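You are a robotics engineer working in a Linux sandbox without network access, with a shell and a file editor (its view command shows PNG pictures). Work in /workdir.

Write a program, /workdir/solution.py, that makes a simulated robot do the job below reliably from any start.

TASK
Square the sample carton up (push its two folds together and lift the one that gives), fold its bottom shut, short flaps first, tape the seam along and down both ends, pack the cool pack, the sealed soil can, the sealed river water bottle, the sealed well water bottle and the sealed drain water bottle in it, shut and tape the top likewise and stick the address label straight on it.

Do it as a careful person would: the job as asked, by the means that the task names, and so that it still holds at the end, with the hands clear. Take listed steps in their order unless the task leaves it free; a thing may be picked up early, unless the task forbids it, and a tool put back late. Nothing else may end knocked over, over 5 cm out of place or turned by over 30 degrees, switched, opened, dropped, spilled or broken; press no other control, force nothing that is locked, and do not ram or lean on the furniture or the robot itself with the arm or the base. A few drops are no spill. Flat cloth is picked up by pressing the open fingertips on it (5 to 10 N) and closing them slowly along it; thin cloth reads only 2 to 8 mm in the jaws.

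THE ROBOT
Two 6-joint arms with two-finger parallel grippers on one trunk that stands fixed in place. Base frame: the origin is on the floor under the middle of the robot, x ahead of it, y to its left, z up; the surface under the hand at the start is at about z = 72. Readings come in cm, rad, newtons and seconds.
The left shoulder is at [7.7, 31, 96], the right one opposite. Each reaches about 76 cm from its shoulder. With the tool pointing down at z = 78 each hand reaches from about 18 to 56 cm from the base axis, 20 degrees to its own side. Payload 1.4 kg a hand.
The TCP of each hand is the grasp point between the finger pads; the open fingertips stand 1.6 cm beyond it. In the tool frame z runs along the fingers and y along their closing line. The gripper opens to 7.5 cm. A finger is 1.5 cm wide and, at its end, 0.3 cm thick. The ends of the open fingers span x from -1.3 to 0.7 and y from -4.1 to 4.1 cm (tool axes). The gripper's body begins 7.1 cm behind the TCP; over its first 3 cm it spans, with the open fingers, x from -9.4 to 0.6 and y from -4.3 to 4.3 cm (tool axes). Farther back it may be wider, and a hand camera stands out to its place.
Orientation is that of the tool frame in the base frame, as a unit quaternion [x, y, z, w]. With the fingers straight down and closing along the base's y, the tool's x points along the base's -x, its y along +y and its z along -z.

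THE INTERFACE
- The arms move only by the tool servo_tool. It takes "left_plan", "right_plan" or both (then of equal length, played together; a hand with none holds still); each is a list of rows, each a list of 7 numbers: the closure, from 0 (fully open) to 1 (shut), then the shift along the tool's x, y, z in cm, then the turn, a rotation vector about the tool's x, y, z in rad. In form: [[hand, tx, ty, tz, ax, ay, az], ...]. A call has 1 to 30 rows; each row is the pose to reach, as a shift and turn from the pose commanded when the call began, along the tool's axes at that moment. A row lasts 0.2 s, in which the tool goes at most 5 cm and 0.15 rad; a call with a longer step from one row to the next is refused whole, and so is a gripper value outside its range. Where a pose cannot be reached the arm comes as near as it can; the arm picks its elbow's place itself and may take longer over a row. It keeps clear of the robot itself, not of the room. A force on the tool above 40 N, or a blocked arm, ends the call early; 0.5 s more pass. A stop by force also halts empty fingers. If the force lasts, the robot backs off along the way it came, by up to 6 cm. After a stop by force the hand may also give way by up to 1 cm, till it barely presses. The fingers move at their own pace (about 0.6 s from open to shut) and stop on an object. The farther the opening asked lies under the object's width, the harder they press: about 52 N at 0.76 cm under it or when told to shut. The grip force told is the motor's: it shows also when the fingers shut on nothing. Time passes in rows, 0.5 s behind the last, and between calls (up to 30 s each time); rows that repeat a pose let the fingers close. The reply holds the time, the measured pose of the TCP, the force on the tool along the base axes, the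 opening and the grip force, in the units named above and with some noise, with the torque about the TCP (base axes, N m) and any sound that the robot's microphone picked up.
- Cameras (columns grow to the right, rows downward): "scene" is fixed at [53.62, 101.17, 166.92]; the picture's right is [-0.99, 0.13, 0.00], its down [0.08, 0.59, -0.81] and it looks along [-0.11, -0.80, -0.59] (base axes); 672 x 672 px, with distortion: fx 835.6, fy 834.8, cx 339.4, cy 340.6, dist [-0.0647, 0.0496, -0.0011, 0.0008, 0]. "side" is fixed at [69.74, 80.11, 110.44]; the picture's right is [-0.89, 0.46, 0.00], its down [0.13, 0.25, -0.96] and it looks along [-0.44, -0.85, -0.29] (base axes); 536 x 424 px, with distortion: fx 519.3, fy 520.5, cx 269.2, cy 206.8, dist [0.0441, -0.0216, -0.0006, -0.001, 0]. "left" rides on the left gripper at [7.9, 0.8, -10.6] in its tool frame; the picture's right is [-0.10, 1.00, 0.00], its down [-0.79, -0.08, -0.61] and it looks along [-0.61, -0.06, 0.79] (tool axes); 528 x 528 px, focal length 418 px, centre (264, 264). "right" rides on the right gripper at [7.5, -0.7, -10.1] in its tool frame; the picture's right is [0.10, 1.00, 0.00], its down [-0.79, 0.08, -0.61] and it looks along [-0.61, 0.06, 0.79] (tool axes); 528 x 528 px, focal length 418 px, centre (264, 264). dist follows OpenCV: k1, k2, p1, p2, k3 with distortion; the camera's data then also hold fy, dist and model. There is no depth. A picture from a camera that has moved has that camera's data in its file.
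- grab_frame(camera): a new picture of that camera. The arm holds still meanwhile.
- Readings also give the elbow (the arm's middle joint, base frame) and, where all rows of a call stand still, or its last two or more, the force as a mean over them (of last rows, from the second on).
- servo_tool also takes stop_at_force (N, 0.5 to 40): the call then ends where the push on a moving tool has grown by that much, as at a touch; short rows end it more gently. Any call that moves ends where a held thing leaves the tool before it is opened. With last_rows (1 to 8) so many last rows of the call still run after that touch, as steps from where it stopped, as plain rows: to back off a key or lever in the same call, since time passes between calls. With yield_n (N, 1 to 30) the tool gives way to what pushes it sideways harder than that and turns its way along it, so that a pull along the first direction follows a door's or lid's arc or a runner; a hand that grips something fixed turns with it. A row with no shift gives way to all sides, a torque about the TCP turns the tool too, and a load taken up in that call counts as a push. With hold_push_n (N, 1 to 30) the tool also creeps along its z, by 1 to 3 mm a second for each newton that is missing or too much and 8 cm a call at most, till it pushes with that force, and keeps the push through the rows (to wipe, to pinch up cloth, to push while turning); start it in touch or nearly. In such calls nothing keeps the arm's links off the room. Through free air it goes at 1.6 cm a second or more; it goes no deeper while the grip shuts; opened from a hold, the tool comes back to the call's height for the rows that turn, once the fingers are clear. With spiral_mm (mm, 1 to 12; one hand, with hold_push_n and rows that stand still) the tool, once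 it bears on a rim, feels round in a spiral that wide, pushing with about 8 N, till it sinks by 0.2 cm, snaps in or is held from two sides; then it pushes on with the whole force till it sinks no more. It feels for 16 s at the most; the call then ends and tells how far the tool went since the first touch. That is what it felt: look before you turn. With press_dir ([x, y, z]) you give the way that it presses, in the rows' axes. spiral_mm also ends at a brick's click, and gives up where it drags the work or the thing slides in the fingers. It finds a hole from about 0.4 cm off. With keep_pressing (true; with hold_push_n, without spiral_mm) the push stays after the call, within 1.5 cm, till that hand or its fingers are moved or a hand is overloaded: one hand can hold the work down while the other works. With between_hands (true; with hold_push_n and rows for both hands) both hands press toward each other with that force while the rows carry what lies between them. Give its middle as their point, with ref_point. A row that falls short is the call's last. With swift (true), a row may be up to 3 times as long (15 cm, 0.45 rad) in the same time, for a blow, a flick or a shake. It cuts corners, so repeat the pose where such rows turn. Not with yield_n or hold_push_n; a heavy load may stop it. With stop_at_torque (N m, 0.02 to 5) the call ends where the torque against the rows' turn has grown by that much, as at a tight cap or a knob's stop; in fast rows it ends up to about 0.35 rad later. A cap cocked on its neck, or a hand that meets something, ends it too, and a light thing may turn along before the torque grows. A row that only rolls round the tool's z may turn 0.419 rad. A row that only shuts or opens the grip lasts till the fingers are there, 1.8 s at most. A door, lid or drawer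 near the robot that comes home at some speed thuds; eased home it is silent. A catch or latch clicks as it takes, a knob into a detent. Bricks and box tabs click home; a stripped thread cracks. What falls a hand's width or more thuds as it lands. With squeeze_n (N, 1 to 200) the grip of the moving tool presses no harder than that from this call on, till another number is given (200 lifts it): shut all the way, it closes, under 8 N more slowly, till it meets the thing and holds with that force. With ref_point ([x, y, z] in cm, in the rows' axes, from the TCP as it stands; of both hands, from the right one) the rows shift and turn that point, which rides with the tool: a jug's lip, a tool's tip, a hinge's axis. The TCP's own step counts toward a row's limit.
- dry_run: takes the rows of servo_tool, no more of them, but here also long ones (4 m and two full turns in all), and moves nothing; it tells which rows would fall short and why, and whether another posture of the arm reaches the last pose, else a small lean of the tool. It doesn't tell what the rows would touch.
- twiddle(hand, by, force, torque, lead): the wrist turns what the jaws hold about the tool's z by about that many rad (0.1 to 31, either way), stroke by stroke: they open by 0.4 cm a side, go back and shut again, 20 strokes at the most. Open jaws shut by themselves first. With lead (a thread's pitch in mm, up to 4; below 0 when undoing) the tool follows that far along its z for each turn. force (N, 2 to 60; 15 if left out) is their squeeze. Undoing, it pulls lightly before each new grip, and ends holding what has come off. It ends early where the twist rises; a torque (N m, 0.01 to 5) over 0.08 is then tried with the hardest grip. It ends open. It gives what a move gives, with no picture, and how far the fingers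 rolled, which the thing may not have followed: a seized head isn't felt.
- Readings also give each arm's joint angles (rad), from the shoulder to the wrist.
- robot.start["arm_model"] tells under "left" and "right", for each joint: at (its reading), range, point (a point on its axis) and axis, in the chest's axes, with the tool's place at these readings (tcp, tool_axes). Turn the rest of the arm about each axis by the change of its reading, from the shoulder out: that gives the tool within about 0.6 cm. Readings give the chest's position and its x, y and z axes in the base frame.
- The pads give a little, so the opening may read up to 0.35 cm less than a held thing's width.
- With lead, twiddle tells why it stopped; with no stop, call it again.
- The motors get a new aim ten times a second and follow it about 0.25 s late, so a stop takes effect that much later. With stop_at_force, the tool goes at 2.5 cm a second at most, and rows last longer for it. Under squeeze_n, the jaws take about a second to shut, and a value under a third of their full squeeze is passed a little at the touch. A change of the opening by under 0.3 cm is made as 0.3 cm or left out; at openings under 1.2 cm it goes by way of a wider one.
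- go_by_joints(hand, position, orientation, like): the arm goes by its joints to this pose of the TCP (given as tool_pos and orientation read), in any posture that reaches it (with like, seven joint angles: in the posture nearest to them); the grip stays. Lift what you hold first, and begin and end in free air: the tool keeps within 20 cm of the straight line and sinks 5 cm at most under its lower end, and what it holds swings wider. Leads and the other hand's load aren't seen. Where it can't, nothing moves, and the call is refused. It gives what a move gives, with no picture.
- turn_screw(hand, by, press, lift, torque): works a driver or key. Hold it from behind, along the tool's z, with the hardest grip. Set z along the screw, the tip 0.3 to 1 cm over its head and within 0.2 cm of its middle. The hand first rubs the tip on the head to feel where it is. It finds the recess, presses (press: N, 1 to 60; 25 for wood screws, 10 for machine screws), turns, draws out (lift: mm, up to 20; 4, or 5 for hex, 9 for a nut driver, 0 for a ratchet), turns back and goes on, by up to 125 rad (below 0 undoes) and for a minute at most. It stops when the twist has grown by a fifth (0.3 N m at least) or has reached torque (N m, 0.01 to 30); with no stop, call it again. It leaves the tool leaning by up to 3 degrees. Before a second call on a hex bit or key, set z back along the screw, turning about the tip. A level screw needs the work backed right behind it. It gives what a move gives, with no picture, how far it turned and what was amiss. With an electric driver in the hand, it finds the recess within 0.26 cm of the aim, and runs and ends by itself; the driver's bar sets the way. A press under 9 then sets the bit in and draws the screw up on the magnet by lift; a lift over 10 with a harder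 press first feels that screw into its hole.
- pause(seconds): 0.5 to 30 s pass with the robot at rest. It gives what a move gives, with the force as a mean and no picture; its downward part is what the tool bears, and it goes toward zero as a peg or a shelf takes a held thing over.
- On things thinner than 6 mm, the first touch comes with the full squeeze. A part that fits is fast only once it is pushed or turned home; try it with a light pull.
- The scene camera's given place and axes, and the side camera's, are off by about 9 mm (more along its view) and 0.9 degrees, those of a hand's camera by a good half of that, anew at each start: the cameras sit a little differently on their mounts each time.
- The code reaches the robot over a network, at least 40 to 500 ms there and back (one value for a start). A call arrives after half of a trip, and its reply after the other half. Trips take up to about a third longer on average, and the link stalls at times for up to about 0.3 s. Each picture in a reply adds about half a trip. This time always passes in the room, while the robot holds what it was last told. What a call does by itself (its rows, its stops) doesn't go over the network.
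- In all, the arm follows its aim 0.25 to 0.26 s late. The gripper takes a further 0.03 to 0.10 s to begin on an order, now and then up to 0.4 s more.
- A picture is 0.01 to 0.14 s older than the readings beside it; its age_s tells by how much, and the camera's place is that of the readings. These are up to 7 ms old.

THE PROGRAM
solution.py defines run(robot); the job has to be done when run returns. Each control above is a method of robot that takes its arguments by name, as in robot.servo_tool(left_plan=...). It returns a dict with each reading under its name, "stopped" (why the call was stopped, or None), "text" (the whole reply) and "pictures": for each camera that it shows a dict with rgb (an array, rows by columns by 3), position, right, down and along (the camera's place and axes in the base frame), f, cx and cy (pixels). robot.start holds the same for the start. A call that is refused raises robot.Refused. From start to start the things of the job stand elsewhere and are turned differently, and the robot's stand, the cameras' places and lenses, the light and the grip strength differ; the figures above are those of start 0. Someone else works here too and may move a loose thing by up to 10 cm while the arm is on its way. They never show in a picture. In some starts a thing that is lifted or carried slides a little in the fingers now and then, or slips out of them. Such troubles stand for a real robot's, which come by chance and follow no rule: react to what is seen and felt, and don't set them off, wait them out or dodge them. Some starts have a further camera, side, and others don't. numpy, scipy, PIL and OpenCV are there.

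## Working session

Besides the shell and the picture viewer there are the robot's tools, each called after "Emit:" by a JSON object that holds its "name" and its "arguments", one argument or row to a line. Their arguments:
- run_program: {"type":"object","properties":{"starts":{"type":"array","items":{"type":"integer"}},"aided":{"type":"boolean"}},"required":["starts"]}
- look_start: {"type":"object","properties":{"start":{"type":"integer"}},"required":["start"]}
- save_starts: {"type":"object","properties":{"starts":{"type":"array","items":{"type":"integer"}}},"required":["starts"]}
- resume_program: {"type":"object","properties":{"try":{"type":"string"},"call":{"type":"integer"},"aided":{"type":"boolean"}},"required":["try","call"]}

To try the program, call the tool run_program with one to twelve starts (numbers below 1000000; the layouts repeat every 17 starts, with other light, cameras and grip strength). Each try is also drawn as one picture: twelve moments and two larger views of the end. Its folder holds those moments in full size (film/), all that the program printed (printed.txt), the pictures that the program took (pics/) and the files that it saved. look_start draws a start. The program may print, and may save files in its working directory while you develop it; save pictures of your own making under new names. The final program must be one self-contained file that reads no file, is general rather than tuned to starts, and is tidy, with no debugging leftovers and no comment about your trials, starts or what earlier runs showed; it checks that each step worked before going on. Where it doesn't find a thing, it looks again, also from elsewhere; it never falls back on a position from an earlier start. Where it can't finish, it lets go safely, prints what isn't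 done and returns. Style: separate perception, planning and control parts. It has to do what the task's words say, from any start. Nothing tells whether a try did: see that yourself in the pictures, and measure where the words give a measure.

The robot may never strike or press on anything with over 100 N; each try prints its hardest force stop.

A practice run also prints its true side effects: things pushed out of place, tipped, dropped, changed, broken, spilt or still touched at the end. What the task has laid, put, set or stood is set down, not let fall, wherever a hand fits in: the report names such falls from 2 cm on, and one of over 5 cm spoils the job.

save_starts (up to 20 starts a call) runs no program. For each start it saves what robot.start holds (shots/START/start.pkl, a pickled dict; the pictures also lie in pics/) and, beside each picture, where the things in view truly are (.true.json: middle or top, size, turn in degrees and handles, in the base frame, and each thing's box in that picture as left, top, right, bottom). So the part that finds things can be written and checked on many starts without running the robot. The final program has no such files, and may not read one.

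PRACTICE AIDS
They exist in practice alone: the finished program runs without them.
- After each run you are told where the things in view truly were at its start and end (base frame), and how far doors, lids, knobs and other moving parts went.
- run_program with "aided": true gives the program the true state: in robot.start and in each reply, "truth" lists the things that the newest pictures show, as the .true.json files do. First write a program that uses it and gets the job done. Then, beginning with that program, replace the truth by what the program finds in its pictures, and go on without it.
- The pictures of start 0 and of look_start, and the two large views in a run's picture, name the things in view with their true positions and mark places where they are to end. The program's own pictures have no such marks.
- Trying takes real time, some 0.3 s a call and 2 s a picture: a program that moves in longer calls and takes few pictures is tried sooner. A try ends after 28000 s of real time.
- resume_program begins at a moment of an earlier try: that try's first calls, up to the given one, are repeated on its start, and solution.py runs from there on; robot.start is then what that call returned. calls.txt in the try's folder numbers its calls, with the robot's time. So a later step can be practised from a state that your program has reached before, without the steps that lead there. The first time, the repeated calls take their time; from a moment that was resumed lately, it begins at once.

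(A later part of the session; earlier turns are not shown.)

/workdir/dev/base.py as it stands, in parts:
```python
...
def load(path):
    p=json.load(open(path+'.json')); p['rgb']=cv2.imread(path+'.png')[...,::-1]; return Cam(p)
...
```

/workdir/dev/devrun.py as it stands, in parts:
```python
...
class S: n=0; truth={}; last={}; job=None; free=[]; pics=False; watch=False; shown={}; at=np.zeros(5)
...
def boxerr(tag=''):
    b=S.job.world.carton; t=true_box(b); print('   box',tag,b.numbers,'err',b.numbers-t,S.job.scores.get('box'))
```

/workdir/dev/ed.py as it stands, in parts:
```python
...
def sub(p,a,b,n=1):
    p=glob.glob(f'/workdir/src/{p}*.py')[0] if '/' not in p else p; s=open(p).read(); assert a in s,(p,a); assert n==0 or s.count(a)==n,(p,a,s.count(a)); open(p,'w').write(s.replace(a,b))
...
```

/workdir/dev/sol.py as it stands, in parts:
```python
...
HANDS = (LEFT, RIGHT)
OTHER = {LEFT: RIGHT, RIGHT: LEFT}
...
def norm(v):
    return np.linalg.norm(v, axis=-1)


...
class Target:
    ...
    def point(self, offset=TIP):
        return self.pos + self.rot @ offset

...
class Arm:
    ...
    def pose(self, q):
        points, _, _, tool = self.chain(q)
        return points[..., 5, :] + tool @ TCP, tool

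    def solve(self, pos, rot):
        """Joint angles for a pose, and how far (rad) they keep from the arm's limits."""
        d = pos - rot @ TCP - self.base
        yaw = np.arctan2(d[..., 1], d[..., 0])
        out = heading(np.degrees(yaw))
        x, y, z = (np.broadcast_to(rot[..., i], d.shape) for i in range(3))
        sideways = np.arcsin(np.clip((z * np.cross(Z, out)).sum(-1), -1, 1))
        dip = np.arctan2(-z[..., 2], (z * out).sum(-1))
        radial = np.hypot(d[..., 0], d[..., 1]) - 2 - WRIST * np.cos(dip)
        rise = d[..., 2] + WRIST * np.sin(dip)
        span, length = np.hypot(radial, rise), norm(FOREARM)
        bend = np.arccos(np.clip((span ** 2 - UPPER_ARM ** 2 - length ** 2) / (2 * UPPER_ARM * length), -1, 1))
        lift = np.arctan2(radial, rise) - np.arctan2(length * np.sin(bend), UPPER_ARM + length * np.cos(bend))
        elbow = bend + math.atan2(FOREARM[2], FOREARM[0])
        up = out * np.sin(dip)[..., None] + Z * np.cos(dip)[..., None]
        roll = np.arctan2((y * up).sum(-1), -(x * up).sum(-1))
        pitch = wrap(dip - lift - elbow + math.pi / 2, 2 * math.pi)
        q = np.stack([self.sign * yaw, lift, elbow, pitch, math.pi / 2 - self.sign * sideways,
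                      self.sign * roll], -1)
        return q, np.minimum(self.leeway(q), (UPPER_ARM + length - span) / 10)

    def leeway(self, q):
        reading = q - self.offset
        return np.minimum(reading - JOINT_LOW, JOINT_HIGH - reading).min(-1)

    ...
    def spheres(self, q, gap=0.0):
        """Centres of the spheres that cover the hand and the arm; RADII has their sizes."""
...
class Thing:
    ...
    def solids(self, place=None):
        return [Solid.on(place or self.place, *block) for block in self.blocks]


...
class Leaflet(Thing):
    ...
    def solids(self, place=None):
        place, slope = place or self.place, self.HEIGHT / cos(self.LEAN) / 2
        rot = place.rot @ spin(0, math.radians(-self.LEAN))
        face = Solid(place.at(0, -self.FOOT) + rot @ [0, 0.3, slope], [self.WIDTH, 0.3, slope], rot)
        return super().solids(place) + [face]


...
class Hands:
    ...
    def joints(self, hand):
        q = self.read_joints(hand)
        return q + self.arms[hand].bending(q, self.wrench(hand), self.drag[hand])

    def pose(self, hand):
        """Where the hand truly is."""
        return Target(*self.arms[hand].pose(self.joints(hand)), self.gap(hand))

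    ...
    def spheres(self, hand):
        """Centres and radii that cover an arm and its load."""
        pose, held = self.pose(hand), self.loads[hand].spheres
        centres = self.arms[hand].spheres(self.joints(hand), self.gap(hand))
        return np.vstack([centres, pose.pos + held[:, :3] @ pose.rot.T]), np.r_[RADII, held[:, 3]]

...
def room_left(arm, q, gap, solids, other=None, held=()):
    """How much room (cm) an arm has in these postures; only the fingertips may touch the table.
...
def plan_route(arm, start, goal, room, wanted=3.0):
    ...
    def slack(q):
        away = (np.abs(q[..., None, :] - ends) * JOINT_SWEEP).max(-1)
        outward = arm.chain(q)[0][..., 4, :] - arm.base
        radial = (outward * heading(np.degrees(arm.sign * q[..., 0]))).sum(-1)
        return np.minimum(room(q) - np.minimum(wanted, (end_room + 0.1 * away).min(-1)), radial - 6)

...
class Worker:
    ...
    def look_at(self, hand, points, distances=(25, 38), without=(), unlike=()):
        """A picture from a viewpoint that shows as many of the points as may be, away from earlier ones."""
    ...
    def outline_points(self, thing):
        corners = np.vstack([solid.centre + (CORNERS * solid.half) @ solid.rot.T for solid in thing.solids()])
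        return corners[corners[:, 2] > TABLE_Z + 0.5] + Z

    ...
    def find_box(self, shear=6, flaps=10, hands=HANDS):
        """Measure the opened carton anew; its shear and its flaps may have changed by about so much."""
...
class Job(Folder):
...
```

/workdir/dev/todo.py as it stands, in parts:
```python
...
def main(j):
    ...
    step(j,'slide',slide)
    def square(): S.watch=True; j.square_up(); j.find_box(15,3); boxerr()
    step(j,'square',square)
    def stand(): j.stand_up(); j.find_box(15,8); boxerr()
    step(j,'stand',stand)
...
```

```bash
cd /workdir; cat src/d_perception.py; ls runs | tail -20; ls start0 start0/pics; dev/lg 065_start0 400 | grep -v -e skim -e take_item -e set_item -e approach -e look_at -e park | tail -70
```

```text
# =====================================================================================================
# Perception
# =====================================================================================================

def log_colours(rgb):
    """Per pixel: log of red over green, of blue over green, and of green."""
    logs = np.log(cv2.GaussianBlur(rgb.astype(np.float32), (0, 0), 0.8) + 4)
    return np.stack([logs[..., 0] - logs[..., 1], logs[..., 2] - logs[..., 1], logs[..., 1]], -1)


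def table_colour(colours):
    """The colour of the green table top in this picture, or None if little of it shows."""
    red, blue, light = np.moveaxis(colours, -1, 0)
    green = (np.abs(red + blue + 0.38) < 0.22) & (np.abs(red - blue) < 0.4) & (light > 4.3)
    return np.median(colours[green], 0) if green.sum() > 8000 else None


def classify(colours):
    """Classes of pixels, from colours taken relative to the table's."""
    red, blue, light = np.moveaxis(colours, -1, 0)
    violet = blue + 0.45 * red
    rules = [(RED, (red > 0.5) & (blue > -0.2)),
             (GREEN, (red < -0.24) & (blue < -0.12)),
             (BLUE, (blue > 0.36) & (violet > 0.34) & (red < 0.05)),
             (AZURE, (blue > 0.24) & (red < -0.17)),
             (CARD, (0.79 * red - 0.61 * blue > 0.23) & (blue < -0.1) & (light > -1.3)),
             (TABLE, (red + blue < 0.085) & (np.abs(red - blue) < 0.22) & (light > -0.9)),
             (DARK, light < -0.55),
             (PALE, light > 0.05)]
    return np.select([rule for _, rule in rules], [kind for kind, _ in rules], PLAIN).astype(np.uint8)


def camera_pose(data):
    left, _, right = np.linalg.svd(np.array([data['right'], data['down'], data['along']], float).T)
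    return np.array(data['position'], float), left @ right


class Picture:
    """The classes of a picture's pixels, with the camera that took it."""

    def __init__(self, name, data, classes, posture):
        self.name, self.classes = name, classes
        self.posture = posture                  # of a hand: joint readings, wrench and drag
        self.pos, self.rot = camera_pose(data)
        self.focal = np.array([data['f'], data.get('fy', data['f'])], float)
        self.centre = np.array([data['cx'], data['cy']], float)
        self.distortion = np.array(data.get('dist', np.zeros(5)), float)

    def depth(self, points):
        return (points - self.pos) @ self.rot[:, 2]

    def project(self, points):
        seen = (points - self.pos) @ self.rot
        xy = np.clip(seen[..., :2] / np.maximum(seen[..., 2:], 0.1), -3, 3)
        if self.distortion.any():
            k1, k2, p1, p2, k3 = self.distortion
            square = np.minimum((xy ** 2).sum(-1, keepdims=True), 1.2)
            xy = xy * (1 + square * (k1 + square * (k2 + square * k3)) + 2 * xy @ [[p2], [p1]]) + square * [p2, p1]
        return xy * self.focal + self.centre

    def sample(self, pixels):
        rows, columns = self.classes.shape
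        x, y = np.moveaxis(np.rint(pixels).astype(int), -1, 0)
        inside = (x >= 0) & (x < columns) & (y >= 0) & (y < rows)
        return np.where(inside, self.classes[np.clip(y, 0, rows - 1), np.clip(x, 0, columns - 1)], HIDDEN)

    def classes_at(self, points):
        return np.where(self.depth(points) > 3, self.sample(self.project(points)), HIDDEN)

    def hide(self, centres, radii, only=SEEN):
        """Mark as hidden the pixels of some classes that these spheres cover."""
        cover = np.zeros(self.classes.shape, np.uint8)
        for pixel, depth, radius in zip(self.project(centres), self.depth(centres), radii):
            if depth > radius + 0.5:
                cv2.circle(cover, tuple(int(x) for x in pixel), int(self.focal[0] * radius / depth), 1, -1)
        self.classes[(cover > 0) & among(self.classes, only)] = HIDDEN


def among(classes, wanted):
    return np.isin(np.arange(HIDDEN + 1), list(wanted))[classes]


BEAM_BALLS = patch((-6, 13.7), (-41.3, 41.3), 82.4, 3.0)


class Eyes:
    """Takes pictures and knows where the cameras truly are."""

    def __init__(self, hands):
        self.hands = hands
        self.told_mounts, self.reference = {}, {}
        self.mount_errors = {name: np.zeros(6) for name in (*HANDS, 'scene')}
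        for hand in HANDS:
            pos, rot = hands.read_pose(hand)
            eye, axes = camera_pose(hands.reading['pictures'][hand])
            self.told_mounts[hand] = (eye - pos) @ rot, rot.T @ axes
        self.told_mounts['scene'] = camera_pose(hands.reading['pictures']['scene'])

    def mount(self, name):
        """A hand camera's pose in its tool frame, or the scene camera's in the base frame."""
        (pos, rot), error = self.told_mounts[name], self.mount_errors[name]
        return pos + error[:3], rot @ from_rotvec(error[3:])

    def aim_cameras(self, pictures):
        """Give the pictures their cameras' true poses."""
        for name in self.told_mounts:
            own = [picture for picture in pictures if picture.name == name]
            pos, rot = (np.array([part] * len(own)) for part in self.mount(name))
            if own and name in HANDS:
                arm, (q, wrench, drag) = self.hands.arms[name], np.stack([picture.posture for picture in own], 1)
                origin, axes = arm.pose(q + arm.bending(q, wrench, drag))
                pos, rot = origin + apply(axes, pos), axes @ rot
            for picture, pose in zip(own, zip(pos, rot)):
                picture.pos, picture.rot = pose

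    def take(self, name):
        data = self.hands.call('grab_frame', camera=name)['pictures'][name]
        colours = log_colours(data['rgb'])
        reference = table_colour(colours)
        if reference is not None:
            self.reference.setdefault(name, []).append(reference)
        reference = np.median(self.reference.get(name, [[-0.08, -0.14, 5.05]]), 0)
        posture = None
        if name in HANDS:
            (eye, axes), (offset, tilt) = camera_pose(data), self.told_mounts[name]
            joints = self.hands.arms[name].solve(eye - axes @ tilt.T @ offset, axes @ tilt.T)[0]
            posture = np.array([joints, self.hands.wrench(name), self.hands.drag[name]])
        picture = Picture(name, data, classify(colours - reference), posture)
        self.aim_cameras([picture])
        self.hide_robot(picture)
        return picture

    def hide_robot(self, picture):
        picture.hide(BEAM_BALLS, np.full(len(BEAM_BALLS), 5.0), DULL)
        for hand in HANDS:
            centres, radii = (part[:len(RADII)] for part in self.hands.spheres(hand))
            picture.hide(centres, radii + (0.7 if hand == picture.name else 2.5), DULL)
            if hand != picture.name:
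                picture.hide(centres[len(HAND):], radii[len(HAND):] + 1, {PALE})


# ---- searching by pattern

class Survey:
    """What a set of pictures shows on level planes over a square of the table."""

    CELL = 0.4

    def __init__(self, pictures, middle, reach):
        self.pictures, self.planes = pictures, {}
        self.corner, self.size = np.asarray(middle[:2]) - reach, int(2 * reach / self.CELL) + 1
        self.points = self.CELL * np.stack(np.indices((self.size, self.size)), -1) + self.corner

    def votes(self, height, wanted):
        """From -1 to 1 for each cell: whether the pictures that see it show these classes there."""
        if height not in self.planes:
            points = np.dstack([self.points, np.full(self.points.shape[:2], TABLE_Z + height)])
            self.planes[height] = np.array([picture.classes_at(points) for picture in self.pictures], np.uint8)
        classes = self.planes[height]
        seen = (classes != HIDDEN).sum(0)
        return ((2 * among(classes, wanted).sum(0) - seen) / np.maximum(seen, 1)).astype(np.float32)

    def search(self, thing, yaws=None, allowed=None):
        """The place where the thing's pattern fits best, and how well, up to 1."""
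        if yaws is None:
            yaws = np.arange(0, thing.period, 6) if thing.period else [0]
        pad = int(34 / self.CELL)
        maps = [np.pad(self.votes(points[0, 2], wanted), pad) for points, wanted in thing.pattern]
        best = None, -1.0
        for yaw in yaws:
            score = np.zeros((self.size, self.size), np.float32)
            for (points, _), votes in zip(thing.pattern, maps):
                shifts = pad + np.rint(points @ spin(2, math.radians(yaw)).T / self.CELL).astype(int)
                score += sum(votes[i:i + self.size, j:j + self.size] for i, j, _ in shifts) / len(points)
            score = cv2.blur(score, (3, 3)) / len(maps)
            if allowed is not None:
                score[~allowed] = -1
            cell = np.unravel_index(score.argmax(), score.shape)
            if score[cell] > best[1]:
                best = Place(*self.points[cell], yaw), float(score[cell])
        return best


# ---- measuring by outline

class Edges:
    """Points on a model's outline, each matched to an edge in a picture."""

    SPACING = 5

    def __init__(self, picture, pieces, inside, outside, reach):
        """pieces: convex sets of points, base frame; reach: how far (cm) to look for the edges."""
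        self.picture = picture
        vertices = np.vstack(pieces)
        self.ends, self.shares, self.normals = self.trace(pieces)
        self.expected = len(self.shares)
        pixels = picture.project(self.points(vertices))
        span = int(np.clip(reach * picture.focal[0] / max(picture.depth(vertices.mean(0)), 8), 3, 90))
        steps = np.arange(-span - 6, span + 4)
        classes = picture.sample(pixels[:, None] + steps[:, None] * self.normals[:, None])
        within, beyond = among(classes, inside), among(classes, outside)

        def window(mask, shift):
            return mask[:, 6 + shift:7 + shift + 2 * span]

        found = (window(beyond, 0) & window(beyond, 1) & window(beyond, 2) & ~window(beyond, -1)
                 & (sum(window(within, -k).astype(int) for k in range(1, 7)) >= 3))
        gaps = sum((~window(within, -k)).astype(int) for k in (1, 2))
        nearest = np.where(found, np.abs(steps[6:-3] - 0.5), 1e3).argmin(1)
        rows = np.arange(len(nearest))
        good = found[rows, nearest]
        offsets = steps[6:-3][nearest] - 0.5 - 0.5 * gaps[rows, nearest]
        self.visible = int((classes[:, span + 2:span + 11] != HIDDEN).all(1).sum())
        self.pixels = (pixels + offsets[:, None] * self.normals)[good]
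        self.ends, self.shares, self.normals = self.ends[good], self.shares[good], self.normals[good]

    def trace(self, pieces):
        """Sample the outline of the pieces: vertex pairs, shares between them, outward normals."""
        cover = np.zeros(self.picture.classes.shape, np.uint8)
        ends, shares, normals, pixels, first = [], [], [], [], 0
        for piece in pieces:
            if self.picture.depth(piece).min() > 2:
                flat = self.picture.project(piece)
                hull = cv2.convexHull(flat.astype(np.float32), returnPoints=False)[:, 0]
                cv2.fillConvexPoly(cover, np.rint(flat[hull] * 8).astype(np.int32), 1, shift=3)
                walked = np.r_[0, np.cumsum(norm(flat[np.roll(hull, -1)] - flat[hull]))]
                marks = (np.arange(max(12, int(walked[-1] / self.SPACING))) + 0.5)
                side, share = np.divmod(np.interp(marks * walked[-1] / len(marks), walked, range(len(walked))), 1)
                a, b = hull[side.astype(int) % len(hull)], np.roll(hull, -1)[side.astype(int) % len(hull)]
                along = unit(flat[b] - flat[a] + 1e-9)
                ends.append(first + np.c_[a, b])
                shares.append(share)
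                normals.append(np.c_[along[:, 1], -along[:, 0]])
                pixels.append(flat[a] + share[:, None] * (flat[b] - flat[a]))
            first += len(piece)
        if not ends:
            return np.zeros((0, 2), int), np.zeros(0), np.zeros((0, 2))
        ends, shares, normals, pixels = (np.concatenate(part) for part in (ends, shares, normals, pixels))
        x, y = np.rint(pixels + 2 * normals).astype(int).T
        free = (x >= 0) & (x < cover.shape[1]) & (y >= 0) & (y < cover.shape[0])
        free[free] = cover[y[free], x[free]] == 0
        return ends[free], shares[free], normals[free]

    def points(self, vertices):
        a, b = vertices[self.ends[:, 0]], vertices[self.ends[:, 1]]
        return a + self.shares[:, None] * (b - a)

    def errors(self, vertices):
        """How far (pixels) the model's outline lies off the matched edges."""
        return ((self.picture.project(self.points(vertices)) - self.pixels) * self.normals).sum(-1)


def fit_outlines(shape, start, spread, pictures, reaches=(1.2, 0.6, 0.4)):
    """Fit a model to the edges in the pictures.

    shape(numbers) gives the outlines as a Thing has them, in the base frame; `spread` tells how far
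    each number may lie off `start`. Returns the numbers and the share of the outline that fits.
    """
    start, spread = np.array(start, float), np.array(spread, float)
    steps, quality = np.zeros(len(start)), 0.0
    for reach in reaches:
        matches = [[Edges(picture, *outline, reach) for picture in pictures]
                   for outline in shape(start + steps * spread)]

        def errors(trial):
            outlines = shape(start + trial * spread)
            return np.concatenate([edges.errors(np.vstack(outline[0])) for outline, row in zip(outlines, matches)
                                   for edges in row])

        steps = least_squares(lambda trial: np.r_[errors(trial), 2 * trial], steps, loss='cauchy',
                              f_scale=max(1.5, 3 * reach), max_nfev=12).x
        visible = sum(edges.visible for row in matches for edges in row)
        quality = (np.abs(errors(steps)) < 3).sum() / max(visible, 10)
    return start + steps * spread, quality


def placed_outlines(thing, numbers):
    place = Place(*numbers)
    return [([place.world(piece) for piece in pieces], *classes) for pieces, *classes in thing.outlines]


def measure(thing, place, pictures, spread=1.0):
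    """Refine a thing's place by its outline."""
    numbers, quality = fit_outlines(lambda trial: placed_outlines(thing, trial), place.numbers,
                                    [spread, spread, 6 * spread if thing.period else 1e-3], pictures)
    return Place(*numbers), quality


def silhouette(picture, pieces, scale):
    cover = np.zeros(np.array(picture.classes.shape) // scale, np.uint8)
    for flat, depths in zip(picture.project(pieces), picture.depth(pieces)):
        if depths.min() > 2:
            hull = cv2.convexHull(np.rint((flat + 0.5) * 8 / scale - 4).astype(np.int32))
            cv2.fillConvexPoly(cover, hull, 1, shift=3)
    return cover


def locate_box(box, pictures, spread, scale=3):
    """The box whose silhouette and outline fit the pictures, and the share of the outline that does.

    spread: how far each of the box's numbers may have changed.
    """
    start, spread = box.numbers, np.array(spread, float)
    votes = [np.select([picture.classes == CARD, among(picture.classes, {DARK, HIDDEN})], [1.0, 0.0], -1.0)
             * (scale * max(10, picture.depth(box.place.at(0, 0, 10))) / picture.focal[0]) ** 2 for picture in pictures]
    votes = [cv2.resize(vote, tuple(np.array(vote.shape[::-1]) // scale), interpolation=cv2.INTER_AREA) for vote in votes]

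    def area(steps):
        pieces = np.array(box.like(start + steps * spread).pieces())
        return sum((vote * silhouette(picture, pieces, scale)).sum()
                   for picture, vote in zip(pictures, votes)) - 2 * steps @ steps

    steps = np.zeros(len(start))
    best, moves = area(steps), np.eye(len(start))[spread > 0]
    for size in (1, 0.5, 0.25, 0.12):
        for _ in range(8):
            before = best
            for move in np.vstack([moves, -moves]) * size:
                trial = area(steps + move)
                if trial > best:
                    best, steps = trial, steps + move
            if best == before:
                break
    numbers, quality = fit_outlines(lambda trial: [(box.like(trial).pieces(), {CARD}, SEEN - {CARD, DARK})],
                                    start + steps * spread, spread / 2, pictures)
    return box.like(numbers), quality


def find_table(survey):
    """The rectangle of the table top, with u pointing away from the robot."""
    green = cv2.morphologyEx((survey.votes(0.0, {TABLE}) > 0.3).astype(np.uint8), cv2.MORPH_OPEN, np.ones((5, 5)))
    _, labels = cv2.connectedComponents(green)
    areas = np.bincount(labels[norm(survey.points) < 80]) * survey.CELL ** 2
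    top = survey.points[np.isin(labels, 1 + np.flatnonzero(areas[1:] > 60))]
    if not len(top):
        raise Setback('no table in sight')
    centre, sizes, angle = cv2.minAreaRect(top.astype(np.float32))
    return Table(Place(*centre, wrap(angle + (90 if sizes[0] > sizes[1] else 0), 180)), np.sort(sizes) / 2)


# ---- calibration

OFFSET_SPREAD = np.radians([1.0, 1.0, 1.3, 2.4, 2.2, 2.4])
MOUNT_SPREAD = np.r_[[0.45] * 3, np.radians([0.35] * 3)]
FINGER_ENDS = np.array([[0.5, -4.0, 1.6], [0.5, 4.0, 1.6]])       # open, as the hand's camera sees them


def finger_ends(pictures):
    """The pixels of the open fingers' ends, which alone stay put in all pictures of a hand."""
    still = np.all([among(picture.classes, DULL | {HIDDEN}) for picture in pictures], 0).astype(np.uint8)
    _, labels = cv2.connectedComponents(cv2.morphologyEx(still, cv2.MORPH_OPEN, np.ones((3, 3))))
    ends = []
    for columns in (slice(60, 250), slice(280, 470)):
        y, x = np.nonzero(labels[150:300, columns] == labels[-20, labels.shape[1] // 2])
        ends.append([columns.start + x[y < y.min() + 4].mean(), 150 + y.min()] if len(y) else [np.nan] * 2)
    return np.array(ends)


def sight(thing, picture):
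    """Where one uncalibrated picture shows a thing whose place is roughly known, or None."""
    yaws = thing.place.yaw + np.arange(-12, 13, 3) if thing.period else None
    survey = Survey([picture], thing.place.origin, 6 + thing.radius)
    place, score = survey.search(thing, yaws, norm(survey.points - thing.place.origin[:2]) < 6)
    if score < (0.3 if thing.period else 0.55):
        return None
    place, quality = measure(thing, place, [picture])
    return place if quality > 0.6 else None


def consensus(thing, surveys):
    """The place on which most of the single pictures' surveys agree, or None."""
    finds = [(place, score) for place, score in (survey.search(thing) for survey in surveys) if score > 0.5]
    groups = [[(other, score) for other, score in finds if other.distance(place) < 6] for place, _ in finds]
    if not groups:
        return None
    group = max(groups, key=lambda members: sum(score ** 2 for _, score in members))
    return Place(*np.median([place.origin[:2] for place, _ in group], 0))


def calibrate(eyes, pictures, sightings):
    """Find the joints' offsets, the cameras' mounts and the things' places that explain the sightings.

    sightings: (thing, picture, the place where that picture alone shows the thing).
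    """
    arms = eyes.hands.arms
    things = list(dict.fromkeys(thing for thing, _, _ in sightings))
    own = {hand: [picture for picture in pictures if picture.name == hand] for hand in HANDS}
    fingers = {hand: (own[hand][0], finger_ends(own[hand])) for hand in HANDS}
    starts = np.array([thing.place.numbers for thing in things])
    spread = np.concatenate([OFFSET_SPREAD] * 2 + [MOUNT_SPREAD] * 2 + [2 * MOUNT_SPREAD]
                            + [[10, 10, 20]] * len(things))
    matches = [(thing, Edges(picture, *placed_outlines(thing, place.numbers)[0], 0.6))
               for thing, picture, place in sightings]

    def adopt(steps):
        parts = (steps * spread)[:30].reshape(5, 6)
        arms[LEFT].offset, arms[RIGHT].offset = parts[:2]
        eyes.mount_errors = dict(zip((*HANDS, 'scene'), parts[2:]))
        eyes.aim_cameras(pictures)
        for thing, numbers in zip(things, starts + (steps * spread)[30:].reshape(-1, 3)):
            thing.place = Place(*numbers)

    def errors(steps):
        adopt(steps)
        vertices = {thing: thing.place.world(np.vstack(thing.outlines[0][0])) for thing in things}
        parts = [edges.errors(vertices[thing]) for thing, edges in matches]
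        for hand, (picture, pixels) in fingers.items():
            pos, rot = eyes.mount(hand)
            seen = (FINGER_ENDS - pos) @ rot
            parts.append(np.nan_to_num(seen[:, :2] / seen[:, 2:] * picture.focal + picture.centre - pixels).ravel())
        return parts

    # The errors along one outline go together, so a long outline counts as a few points. An outline
    # that stays far off, as when its thing was moved meanwhile, loses its weight.
    steps = np.zeros(len(spread))
    for tolerance in (60, 12, 4, 2.5):
        weights = np.concatenate([np.full(len(part), (len(part) + 1) ** -0.3 / (1 + (part / tolerance) ** 2).mean())
                                  for part in errors(steps) if len(part)])
        steps = least_squares(lambda trial: np.r_[weights * np.concatenate(errors(trial)), trial], steps,
                              max_nfev=3).x
    return float(np.median(np.abs(np.concatenate(errors(steps)))))


053_start12
053_start13
053_start14
053_start15
053_start16
053_start8
054_start0
054_start1
054_start7
055_start0
056_start0
057_start0
058_start0
059_start0
060_start0
061_start0
062_start0
063_start0
064_start0
065_start0
start0:
pics

start0/pics:
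000_left.json
000_left.png
000_right.json
000_right.png
000_scene.json
000_scene.png
000_side.json
000_side.png
   T [39.3, -8.4, 85.1] yaw -78 tilt 89 | Bw=124 Lw=56 Rw=56
#127 hold_square:2335 L 42,1,96 e-0.1,-0.1,-0.2 a1 g0.2 | R 50,-24,96 e-0.1,-0.3,-0.4 a1 g0.3 
   T [39.7, -9.0, 85.1] yaw -81 tilt 90 |
#128 hold_square:2340 L 34,-5,96 e0.3,-0.3,0.2 a1 g0.2 | R 44,-27,96 e0.4,0.0,0.2 a1 g0.3 
   T [33.3, -18.5, 85.4] yaw -77 tilt 89 | Bw=85 Lw=95 Rw=95
   box  [ 40.  -16.  -76.   90.    2.5   2.3   3.7  -0.9] err [-1.1  0.1  1.  -4.   2.9  1.6  3.5  0.3] [-0.1  0.3  0.6  0.   0.   0.   0.   0. ]
== checkpoint 129 hold t=330
#130 bend:2360 L 34,-6,96 e0.1,-0.1,-0.0 a1 g0.2 F0,-2,-0 | R 44,-27,96 e0.2,-0.4,0.1 a1 g0.3 F-0,1,0 
   T [33.0, -18.7, 85.4] yaw -78 tilt 90 | Bw=88 Lw=92 Rw=92
#131 bend:2360 L 35,-9,96 e-0.1,0.4,0.2 a1 g2.6 F1,-3,-1 | R 44,-27,96 e0.3,-0.1,0.1 a1 g0.3 F-1,2,0 
   T [32.8, -18.4, 85.4] yaw -77 tilt 90 | Lb=13
#132 bend:2360 L 35,-10,95 e-0.1,0.2,0.3 a1 g3.5 F1,-4,-3 | R 44,-27,96 e0.3,-0.1,0.1 a1 g0.3 F-1,3,0 
   T [32.8, -18.5, 85.4] yaw -76 tilt 90 | Lb=29
#133 bend:2360 L 36,-11,94 e-0.0,-0.2,-0.0 a0 g3.9 F1,-4,-4 | R 44,-27,96 e0.3,-0.1,0.0 a1 g0.3 F-1,3,0 
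   T [32.8, -18.5, 85.4] yaw -76 tilt 90 | Lb=49
#134 bend:2360 L 36,-12,94 e-0.1,0.1,0.6 a1 g3.9 F1,-3,-4 | R 44,-27,96 e0.3,-0.1,0.0 a1 g0.3 F-1,2,0 
   T [32.8, -18.5, 85.3] yaw -76 tilt 90 | Fb=-5 Lb=55
#135 bend:2360 L 36,-13,93 e-0.2,0.1,1.2 a1 g3.8 F0,-2,-5 | R 44,-27,96 e0.3,-0.1,0.1 a1 g0.3 F-0,1,0 
   T [32.8, -18.5, 85.3] yaw -76 tilt 90 | Fb=-8 Ft=2 Lb=63
#136 start_left_flap:2369 L 35,-10,104 e1.9,-3.7,0.3 a14 g3.8 | R 44,-27,96 e0.3,-0.2,0.0 a1 g0.3 
   T [32.8, -18.4, 85.3] yaw -76 tilt 90 | Fb=-1 Lb=30
#137 fold_short:2389 L 37,-6,104 e-0.0,0.1,-0.3 a1 g0.0 
#138 fold_short:2390 L 37,-6,96 e-0.0,0.1,-0.2 a0 g0.0 
#139 bend:2360 L 38,-9,95 e-0.2,0.1,0.1 a0 g0.0 F0,-1,-1 | R 44,-27,96 e0.2,-0.0,0.0 a1 g0.3 F-0,1,0 
   T [32.6, -18.3, 85.3] yaw -76 tilt 90 | Bw=90 Lb=41 Lw=90 Rw=90
#140 bend:2360 L 38,-10,93 e-0.1,-0.1,-0.1 a0 g0.0 F0,-2,-3 | R 44,-27,96 e0.2,-0.0,0.0 a1 g0.3 F-0,1,0 
   T [32.6, -18.3, 85.3] yaw -76 tilt 90 | Lb=58
#141 bend:2360 L 39,-10,92 e-0.2,-0.1,0.1 a0 g0.0 F0,-1,-4 | R 44,-27,96 e0.2,-0.0,0.0 a1 g0.3 F-0,1,0 
   T [32.6, -18.3, 85.3] yaw -76 tilt 90 | Lb=74
#142 bend:2360 L 39,-11,90 e-0.2,-0.0,-0.3 a0 g0.0 F0,-0,-5 | R 44,-27,96 e0.2,-0.0,0.0 a1 g0.3 F-0,0,0 
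   T [32.6, -18.3, 85.3] yaw -76 tilt 90 | Lb=95
#143 bend:2360 L 39,-11,89 e-0.2,0.1,-0.2 a1 g0.0 F-0,1,-4 | R 44,-27,96 e0.2,-0.1,-0.0 a1 g0.3 F0,-1,0 
   T [32.6, -18.3, 85.3] yaw -76 tilt 90 | Lb=112
#144 bend:2360 L 39,-10,87 e-0.3,0.2,-0.2 a1 g0.0 F-0,2,-4 | R 44,-27,96 e0.2,0.0,-0.0 a1 g0.3 F0,-2,0 
   T [32.6, -18.3, 85.3] yaw -76 tilt 90 | Lb=130
#145 fold_short:2394 L 38,-9,102 e0.0,0.0,0.1 a0 g0.0 | R 44,-27,96 e0.2,-0.0,-0.0 a1 g0.3 
   T [32.6, -18.2, 85.3] yaw -76 tilt 90 | Lb=68
#146 fold_first_shorts:2408 R 44,-27,96 e0.2,-0.0,-0.0 a1 g3.0 
#147 fold_first_shorts:2409 R 44,-27,103 e0.1,-0.0,-0.3 a1 g3.0 
#151 back_up:2376 L 36,-1,90 e0.0,0.0,-0.1 a0 g0.0 
#152 back_up:2377 L 37,-5,88 e-0.1,0.1,-0.1 a1 g0.0 
#153 fold_short:2389 R 43,-30,104 e0.0,0.1,0.0 a0 g0.0 
#154 fold_short:2389 R 43,-30,104 e0.0,0.1,0.0 a0 g0.0 
#155 fold_short:2390 R 43,-30,96 e0.3,0.0,0.1 a1 g0.0 
#156 bend:2360 R 42,-27,96 e0.1,-0.3,-0.0 a1 g0.0 F-0,1,-0 | L 37,-5,88 e0.2,-0.1,-0.1 a0 g0.0 F0,-1,0 
   T [32.4, -17.9, 85.3] yaw -75 tilt 90 | Bw=93 Lw=87 Rb=8 Rw=87
#157 bend:2360 R 42,-26,96 e-0.1,-0.2,-0.1 a1 g0.0 F-1,3,-2 | L 37,-5,88 e0.2,-0.1,-0.1 a1 g0.0 F1,-3,0 
   T [32.5, -17.9, 85.2] yaw -75 tilt 90 | Rb=24
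#158 bend:2360 R 42,-24,95 e-0.2,-0.2,-0.1 a0 g0.0 F-1,4,-3 | L 37,-5,88 e0.2,-0.1,-0.1 a1 g0.0 F1,-3,0 
   T [32.5, -17.9, 85.1] yaw -75 tilt 90 | Rb=39
#159 bend:2360 R 42,-23,94 e-0.2,-0.0,-0.3 a1 g0.0 F-1,3,-4 | L 37,-5,88 e0.2,-0.1,-0.1 a1 g0.0 F0,-2,0 
   T [32.5, -17.9, 85.1] yaw -75 tilt 90 | Rb=56
#160 bend:2360 R 41,-22,92 e-0.1,-0.1,-0.1 a1 g0.0 F-0,1,-4 | L 37,-5,88 e0.2,-0.1,-0.1 a1 g0.0 F0,-1,0 
   T [32.5, -17.9, 85.1] yaw -75 tilt 90 | Rb=69
#161 bend:2360 R 41,-22,91 e-0.2,-0.1,-0.4 a1 g0.0 F-0,0,-5 | L 37,-5,88 e0.2,-0.1,-0.1 a1 g0.0 F0,-0,0 
   T [32.6, -17.9, 85.1] yaw -75 tilt 90 | Rb=90
#162 bend:2360 R 41,-22,89 e-0.1,-0.2,-0.4 a1 g0.0 F0,-1,-4 | L 37,-5,88 e0.2,-0.1,-0.1 a1 g0.0 F-0,1,0 
   T [32.6, -17.9, 85.1] yaw -75 tilt 90 | Rb=108
#163 bend:2360 R 41,-22,87 e-0.2,-0.3,-0.3 a1 g0.0 F0,-2,-3 | L 37,-5,88 e0.2,0.0,-0.1 a1 g0.0 F-0,1,0 
   T [32.7, -18.6, 85.1] yaw -75 tilt 90 | Rb=121
#164 fold_short:2394 R 42,-23,102 e0.1,-0.1,0.0 a1 g0.0 | L 37,-5,88 e0.2,-0.1,-0.1 a1 g0.0 
   T [32.7, -18.6, 85.1] yaw -75 tilt 90 | Rb=64
#165 fold_backed:2400 L 36,-1,90 e0.1,-0.2,0.0 a0 g0.0 
ABORT   File "/workdir/dev/sol.py", line 1335, in plan_route
    return plan_route(arm, start, goal, room, wanted / 2)
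  File "/workdir/dev/sol.py", line 1336, in plan_route
    raise Setback('no free way for the arm')
sol.Setback: no free way for the arm

== checkpoint 167 end t=406
```

View /workdir/start0/pics/000_scene.png

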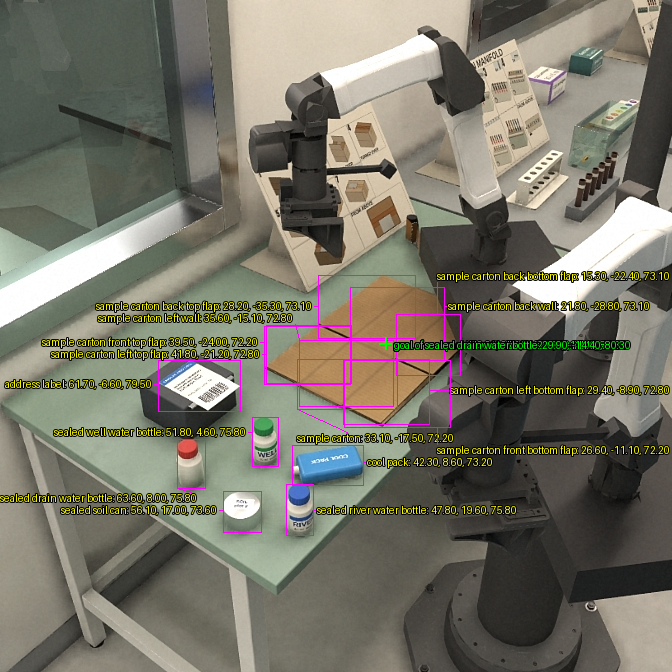

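```bash
cd /workdir; cat dev/build dev/ed.py dev/mont.py dev/lg tmp/plan.py tmp/p4.py; cat > tmp/st.py <<'EOF'
import sys,pickle
sys.path.insert(0,'/workdir/dev')
import sol
from sol import *
np.set_printoptions(precision=1,suppress=True,linewidth=200)
def state(run,n):
    d,T,L=pickle.load(open(f'/workdir/runs/{run}/state/{n}.pkl','rb'))
    j=Job.__new__(Job); j.__dict__.update(d); return j,T
EOF
cd tmp; python3 - <<'EOF'
from st import *
j,T=state('065_start0',167)
w=j.world;h=j.hands
for hand in HANDS:
    q=h.joints(hand); a=j.arms[hand]
    print(hand,q*57.3,h.targets[hand].point(),room_left(a,q,7.5,w.solids()),room_left(a,q,0,w.solids()),room_left(a,q,7.5,[],other=h.spheres(OTHER[hand])), w.carton.numbers)
EOF
```

```text
#!/bin/bash
# builds dev/sol.py from src; "build final" also writes solution.py
cat /workdir/src/[a-z]_*.py > /workdir/dev/sol.py
if [ "$1" = final ]; then cp /workdir/dev/sol.py /workdir/solution.py; else cp /workdir/dev/stub.py /workdir/solution.py; fi
python3 -m py_compile /workdir/dev/sol.py
import glob
def sub(p,a,b,n=1):
    p=glob.glob(f'/workdir/src/{p}*.py')[0] if '/' not in p else p; s=open(p).read(); assert a in s,(p,a); assert n==0 or s.count(a)==n,(p,a,s.count(a)); open(p,'w').write(s.replace(a,b))
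def between(p,a,b,new):
    p=glob.glob(f'/workdir/src/{p}*.py')[0] if '/' not in p else p; s=open(p).read(); i=s.index(a); j=s.index(b,i+1) if b else len(s); open(p,'w').write(s[:i]+new+s[j:])
import sys,glob,cv2,numpy as np,os
# usage: mont.py run cols size patterns...
def mont(files,cols,size,out='/workdir/tmp/z.png'):
    ims=[]
    for f in files:
        im=cv2.imread(f) if isinstance(f,str) else f
        sc=size/max(im.shape[:2]); im=cv2.resize(im,None,fx=sc,fy=sc,interpolation=cv2.INTER_AREA if sc<1 else cv2.INTER_CUBIC)
        o=np.zeros((size,size,3),np.uint8); o[:im.shape[0],:im.shape[1]]=im[:size,:size]
        if isinstance(f,str): cv2.putText(o,os.path.basename(f)[:-4],(4,16),0,.55,(0,255,255),2)
        ims.append(o)
    while len(ims)%cols: ims.append(ims[0]*0)
    cv2.imwrite(out,np.vstack([np.hstack(ims[i:i+cols]) for i in range(0,len(ims),cols)]))
if __name__=='__main__':
    run=sorted(glob.glob(f'/workdir/runs/{sys.argv[1]}*'))[-1]; fs=[]
    for p in sys.argv[4:] or ['*']:
        fs+=[f for f in sorted(glob.glob(f'{run}/pics/{p}*.png')) if '000_' not in f or p.startswith('000')]
    print(run,len(fs)); mont(fs,int(sys.argv[2]),int(sys.argv[3]))
#!/bin/bash
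d=$(ls -d /workdir/runs/${1:-}* | tail -1); echo $d; cut -c1-${W:-190} $d/log.txt | tail -${2:-80}
import sys,glob,pickle,time; sys.path.insert(0,'/workdir/dev')
from sol import *
np.set_printoptions(precision=1,suppress=True,linewidth=220)
short=lambda n:n.replace('sample ','').replace('sealed ','').replace('red ','').replace('carton leaflet','leaflet')
ARMS={h:Arm(h) for h in HANDS}
def world_of(n):
    T={short(k):v for k,v in pickle.load(open(glob.glob(f'/workdir/runs/05[23]_start{n}/data.pkl')[0],'rb'))[2].items()}; w=World()
    for t in w.things():
        if t.name in T: t.place=Place(*T[t.name]['centre'][:2],T[t.name]['yaw'])
    tb=Place(*w.gun.place.origin[:2],round((w.gun.place.yaw-10)/45)*45).moved(8.35,35); w.table=Table(tb,np.array([32,55])); w.leaflet.place=tb.moved(20.1,-25.4,-90)
    return w
def why(h,t,solids=(),work=(),other=None,held=None,tag=''):
    arm=ARMS[h]; q,lee=arm.solve(t.pos,t.rot); S=arm.spheres(q,t.gap); o,r=S[PAST_TIP],RADII[PAST_TIP]; d={'ik':20*lee,'trunk':trunk_clearance(S)-1.5,'table':((o[:,2]-r-72)/TAPER).min()}
    if len(solids): d['solids']=clearance(S,RADII,solids)
    if len(work):
        m=np.array([(s.distance(o)-r)/TAPER for s in work]); i,k=np.unravel_index(m.argmin(),m.shape); k=PAST_TIP[k]; d[f'work{i}@{HAND[k,:3] if k<len(HAND) else k}']=m.min()
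    if other is not None: d['other']=separation(S,RADII,*other)
    d['all']=room_left(arm,q,t.gap,solids,other,() if held is None else held)
    print('   ',tag,{k:round(float(v),1) for k,v in d.items() if v<3},np.degrees(q).round())
from plan import *
res={}
for n in map(int,sys.argv[1:]):
    w=world_of(n); t0=time.time(); P=plan_work(w,ARMS); t1=time.time()
    try:
        F,W,zone=plan_layout(w,ARMS); L=Box(F,45,True); r=plan_raising(w,ARMS,L,W,w.fixtures()); s=plan_slide(w,ARMS,slide_path(w,F),w.fixtures()); s=(0,s and round(norm(s[LEFT][0].pos-s[RIGHT][0].pos)))
        print(n,'t%.0f %.0f'%(t1-t0,time.time()-t1),len(P),'%.1f'%P[0][0],'W',W.numbers,'F',F.moved(8).numbers,'sq',[round(m.rate(ARMS[m.hand],F,w.fixtures())[1][0],1).item() for m in (STOP_FOLD,LIFT_FOLD)],'up %.1f'%r[0],r[1:3],r[3].place.yaw,'slide',s[1:],len(in_the_way(w,zone))); res[n]=(F,W,zone)
    except Setback as e: print(n,e,len(P),P and P[0][:1])
    pickle.dump(res,open(f'lay_{sys.argv[1]}.pkl','wb'))
left [ 33.6   9.1 131.2 -14.4  53.1 -23.8] [36.3 -1.3 90.2] 3.3705527346723745 3.3722953589341707 11.413252368204613 [ 39.9 -16.6 -76.5  89.3  62.5   4.4  61.8  -0.2]
right [  4.1   3.6  90.8  68.   63.6 -85.6] [ 41.5 -23.3 101.8] 2.3893524379630833 3.3954771149343657 11.469381988138398 [ 39.9 -16.6 -76.5  89.3  62.5   4.4  61.8  -0.2]
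```

```bash
cd /workdir/tmp; grep -n "#16[5-7]" ../runs/065_start0/log.txt; python3 - <<'EOF'
from st import *
import time
j,T=state('065_start0',167)
w=j.world;h=j.hands
h.follow=lambda hand,route,gap,pace:print(hand,len(route),np.degrees(route[-1]))
j.eyes.take=lambda hand:None
for k in range(6):
  for hand in HANDS:
    t=time.time()
    try: j.look_at(hand,j.outline_points(w.carton),(36,50),(w.carton,))
    except Setback as e:
        import traceback; tb=sys.exc_info()[2]
        while tb.tb_next: tb=tb.tb_next
        L=tb.tb_frame.f_locals; print('FAIL',hand,np.degrees(L['goal']),L['end_room'],L['slack'](L['ends']),len(L['nodes']),L['arm'].pose(L['goal'])[0])
    print(round(time.time()-t,1))
EOF
```

```text
154:#165 fold_backed:2400 L 36,-1,90 e0.1,-0.2,0.0 a0 g0.0 
left 3 [24.1 -2.8 92.2 51.2 41.8 84.4]
0.1
FAIL right [ 43.1 -53.6 108.8  74.5 115.1 -78.4] [1.1 1.1] [ 1.3 -2.9] 111 [ 22.8 -29.3 116.7]
1.2
left 3 [ 25.4 -11.1 101.1  43.2  44.6 103.3]
0.1
FAIL right [  0.4 -47.6 100.   78.4  79.4 -96.5] [1.1 1.1] [ 1.3 -2.2] 101 [ 23.2 -31.1 117.8]
1.0
left 3 [ 25.8   6.3  69.   68.6  45.9 108.8]
0.1
right 2 [ 13.8 -33.9  95.8  76.7  88.  -77.1]
0.0
left 3 [ 29.1   2.8  89.6  46.2  47.3 100.2]
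0.1
right 2 [ 18.4 -34.3  95.9  78.4  81.7 107.3]
0.0
left 3 [20.5  6.9 94.8 41.2 31.3 96.1]
0.1
FAIL right [  42.2  -50.7  109.6   70.   113.3 -101.1] [1.1 1.1] [ 1.3 -0.8] 108 [ 25.1 -26.9 118. ]
1.4
left 3 [ 19.2  10.6  81.7  56.7  31.9 103.5]
0.1
FAIL right [-28.1 -58.  129.6  69.3  39.6  74.2] [1.1 1.1] [ 1.3 -0.4] 100 [ 21.5 -20.7 111.2]
1.6
```

```bash
cd /workdir/dev; python3 - <<'EOF'
from ed import *
sub('b_robot',"""        return q, np.minimum(self.leeway(q), (UPPER_ARM + length - span) / 10)
""","""        return q, np.minimum(self.leeway(q), np.minimum(UPPER_ARM + length - span, norm(d[..., :2]) - 6) / 10)
""")
sub('e_',"radial - 6)","radial - 5)")
sub('./todo.py',"    S.watch=True\n","    S.watch=True\n    if S.n==167: j.did.append('shorts'); j.find_box(4,10); boxerr()\n")
EOF
./build
```

```text
(no output)
```

Emit:
{"name": "resume_program", "arguments": {
  "try": "065_start0",
  "call": 167,
  "aided": true
}}

```text
start 0: the program ran to its end; ended at 493 s after 32 calls; force stops 0; side effects: pk carton back bottom is still touched; pk carton front bottom is still touched; picture: runs/066_start0/film.png
truly, at the start (base frame, cm): sample carton middle [33.1, -17.5, 72.2], turned -135.0 degrees; cool pack middle [42.3, 8.6, 73.2], turned 6.0 degrees; sample carton inside top [29.9, -14.4, 80.3], turned -135.0 degrees; sealed soil can middle [56.1, 17.0, 73.6], turned 168.0 degrees; sealed river water bottle middle [47.8, 19.6, 75.8], turned -160.0 degrees; sealed well water bottle middle [51.8, 4.6, 75.8], turned -162.0 degrees; sealed drain water bottle middle [63.6, 8.0, 75.8], turned 31.0 degrees; address label middle [61.7, -6.6, 79.5], turned -135.0 degrees; sample carton left top flap middle [41.8, -21.2, 72.8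], turned to 0.0 degrees (shut 90.0, open 0.0); sample carton front top flap middle [39.5, -24.0, 72.2], turned to 0.0 degrees (shut 90.0, open 0.0); sample carton left wall middle [35.6, -15.1, 72.8], turned to 2.0 degrees (shut 90.0, open 0.0); sample carton back top flap middle [28.2, -35.3, 73.1], turned to 0.0 degrees (shut 90.0, open 0.0); sample carton left bottom flap middle [29.4, -8.9, 72.8], turned to 0.0 degrees (shut 90.0, open 0.0); sample carton back wall middle [21.8, -28.8, 73.1], turned to 178.0 degrees (shut 90.0, open 0.0); sample carton front bottom flap middle [26.6, -11.1, 72.2], turned to 0.0 degrees (shut 90.0, open 0.0); sample carton back bottom flap middle [15.3, -22.4, 73.1], turned to 0.0 degrees (shut 90.0, open 0.0)
truly, at the end (base frame, cm): sample carton middle [31.5, -18.7, 85.1], turned -75.0 degrees; cool pack middle [70.4, -26.0, 73.2], turned 21.0 degrees; sample carton inside top [39.4, -16.6, 89.6], turned -75.0 degrees; sealed soil can middle [56.1, 17.0, 73.6], turned 168.0 degrees; sealed river water bottle middle [47.8, 19.6, 75.8], turned -160.0 degrees; sealed well water bottle middle [56.5, 8.9, 75.8], turned -161.0 degrees; sealed drain water bottle middle [63.6, 8.0, 75.8], turned 31.0 degrees; address label middle [61.7, -6.6, 79.5], turned -135.0 degrees; sample carton front bottom flap middle [35.4, -17.6, 90.5], turned to 86.3 degrees (shut 90.0, open 0.0); sample carton left bottom flap middle [37.4, -9.2, 89.9], turned to 89.5 degrees (shut 90.0, open 0.0); sample carton back bottom flap middle [43.4, -15.5, 91.1], turned to 77.2 degrees (shut 90.0, open 0.0); sample carton right bottom flap middle [41.4, -23.9, 89.9], turned to 89.5 degrees (shut 90.0, open 0.0); sample carton left wall middle [36.3, -5.3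, 85.1], turned to 89.8 degrees (shut 90.0, open 0.0); sample carton back wall middle [47.3, -14.5, 85.1], turned to 90.2 degrees (shut 90.0, open 0.0); sample carton left top flap middle [36.3, -5.2, 76.4], turned to -0.8 degrees (shut 90.0, open 0.0); sample carton front top flap middle [31.5, -18.7, 76.0], turned to 1.0 degrees (shut 90.0, open 0.0)
truly, parts that move: sample carton left top flap turns from 90 (shut) to 0 (open) degrees: 0 at the start, -0.8 to 0 on the way, -0.8 at the end; sample carton front top flap turns from 90 (shut) to 0 (open) degrees: 0 at the start, 0 to 3.5 on the way, 1 at the end; sample carton left wall turns from 90 (shut) to 0 (open) degrees: 2 at the start, 2 to 121.5 on the way, 89.8 at the end; sample carton back top flap turns from 90 (shut) to 0 (open) degrees: 0 at the start, -1 to 0.7 on the way, 0.7 at the end; sample carton left bottom flap turns from 90 (shut) to 0 (open) degrees: 0 at the start, 0 to 128.2 on the way, 89.5 at the end; sample carton back wall turns from 90 (shut) to 0 (open) degrees: 178 at the start, 58.5 to 178 on the way, 90.2 at the end; sample carton front bottom flap turns from 90 (shut) to 0 (open) degrees: 0 at the start, -9.6 to 90.3 on the way, 86.3 at the end; sample carton back bottom flap turns from 90 (shut) to 0 (open) degrees: 0 at the start, -6 to 90.3 on the way, 77.2 at the end
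ABORT   File "/workdir/dev/devrun.py", line 21, in send
    try: _send(s,rows,opt)
         ~~~~~^^^^^^^^^^^^
  File "/workdir/dev/sol.py", line 789, in send
    raise Stopped(trouble)
sol.Stopped: stopped in row 10 (left hand): the arm was blocked (hand on something outside); the commanded pose is now the measured one
```

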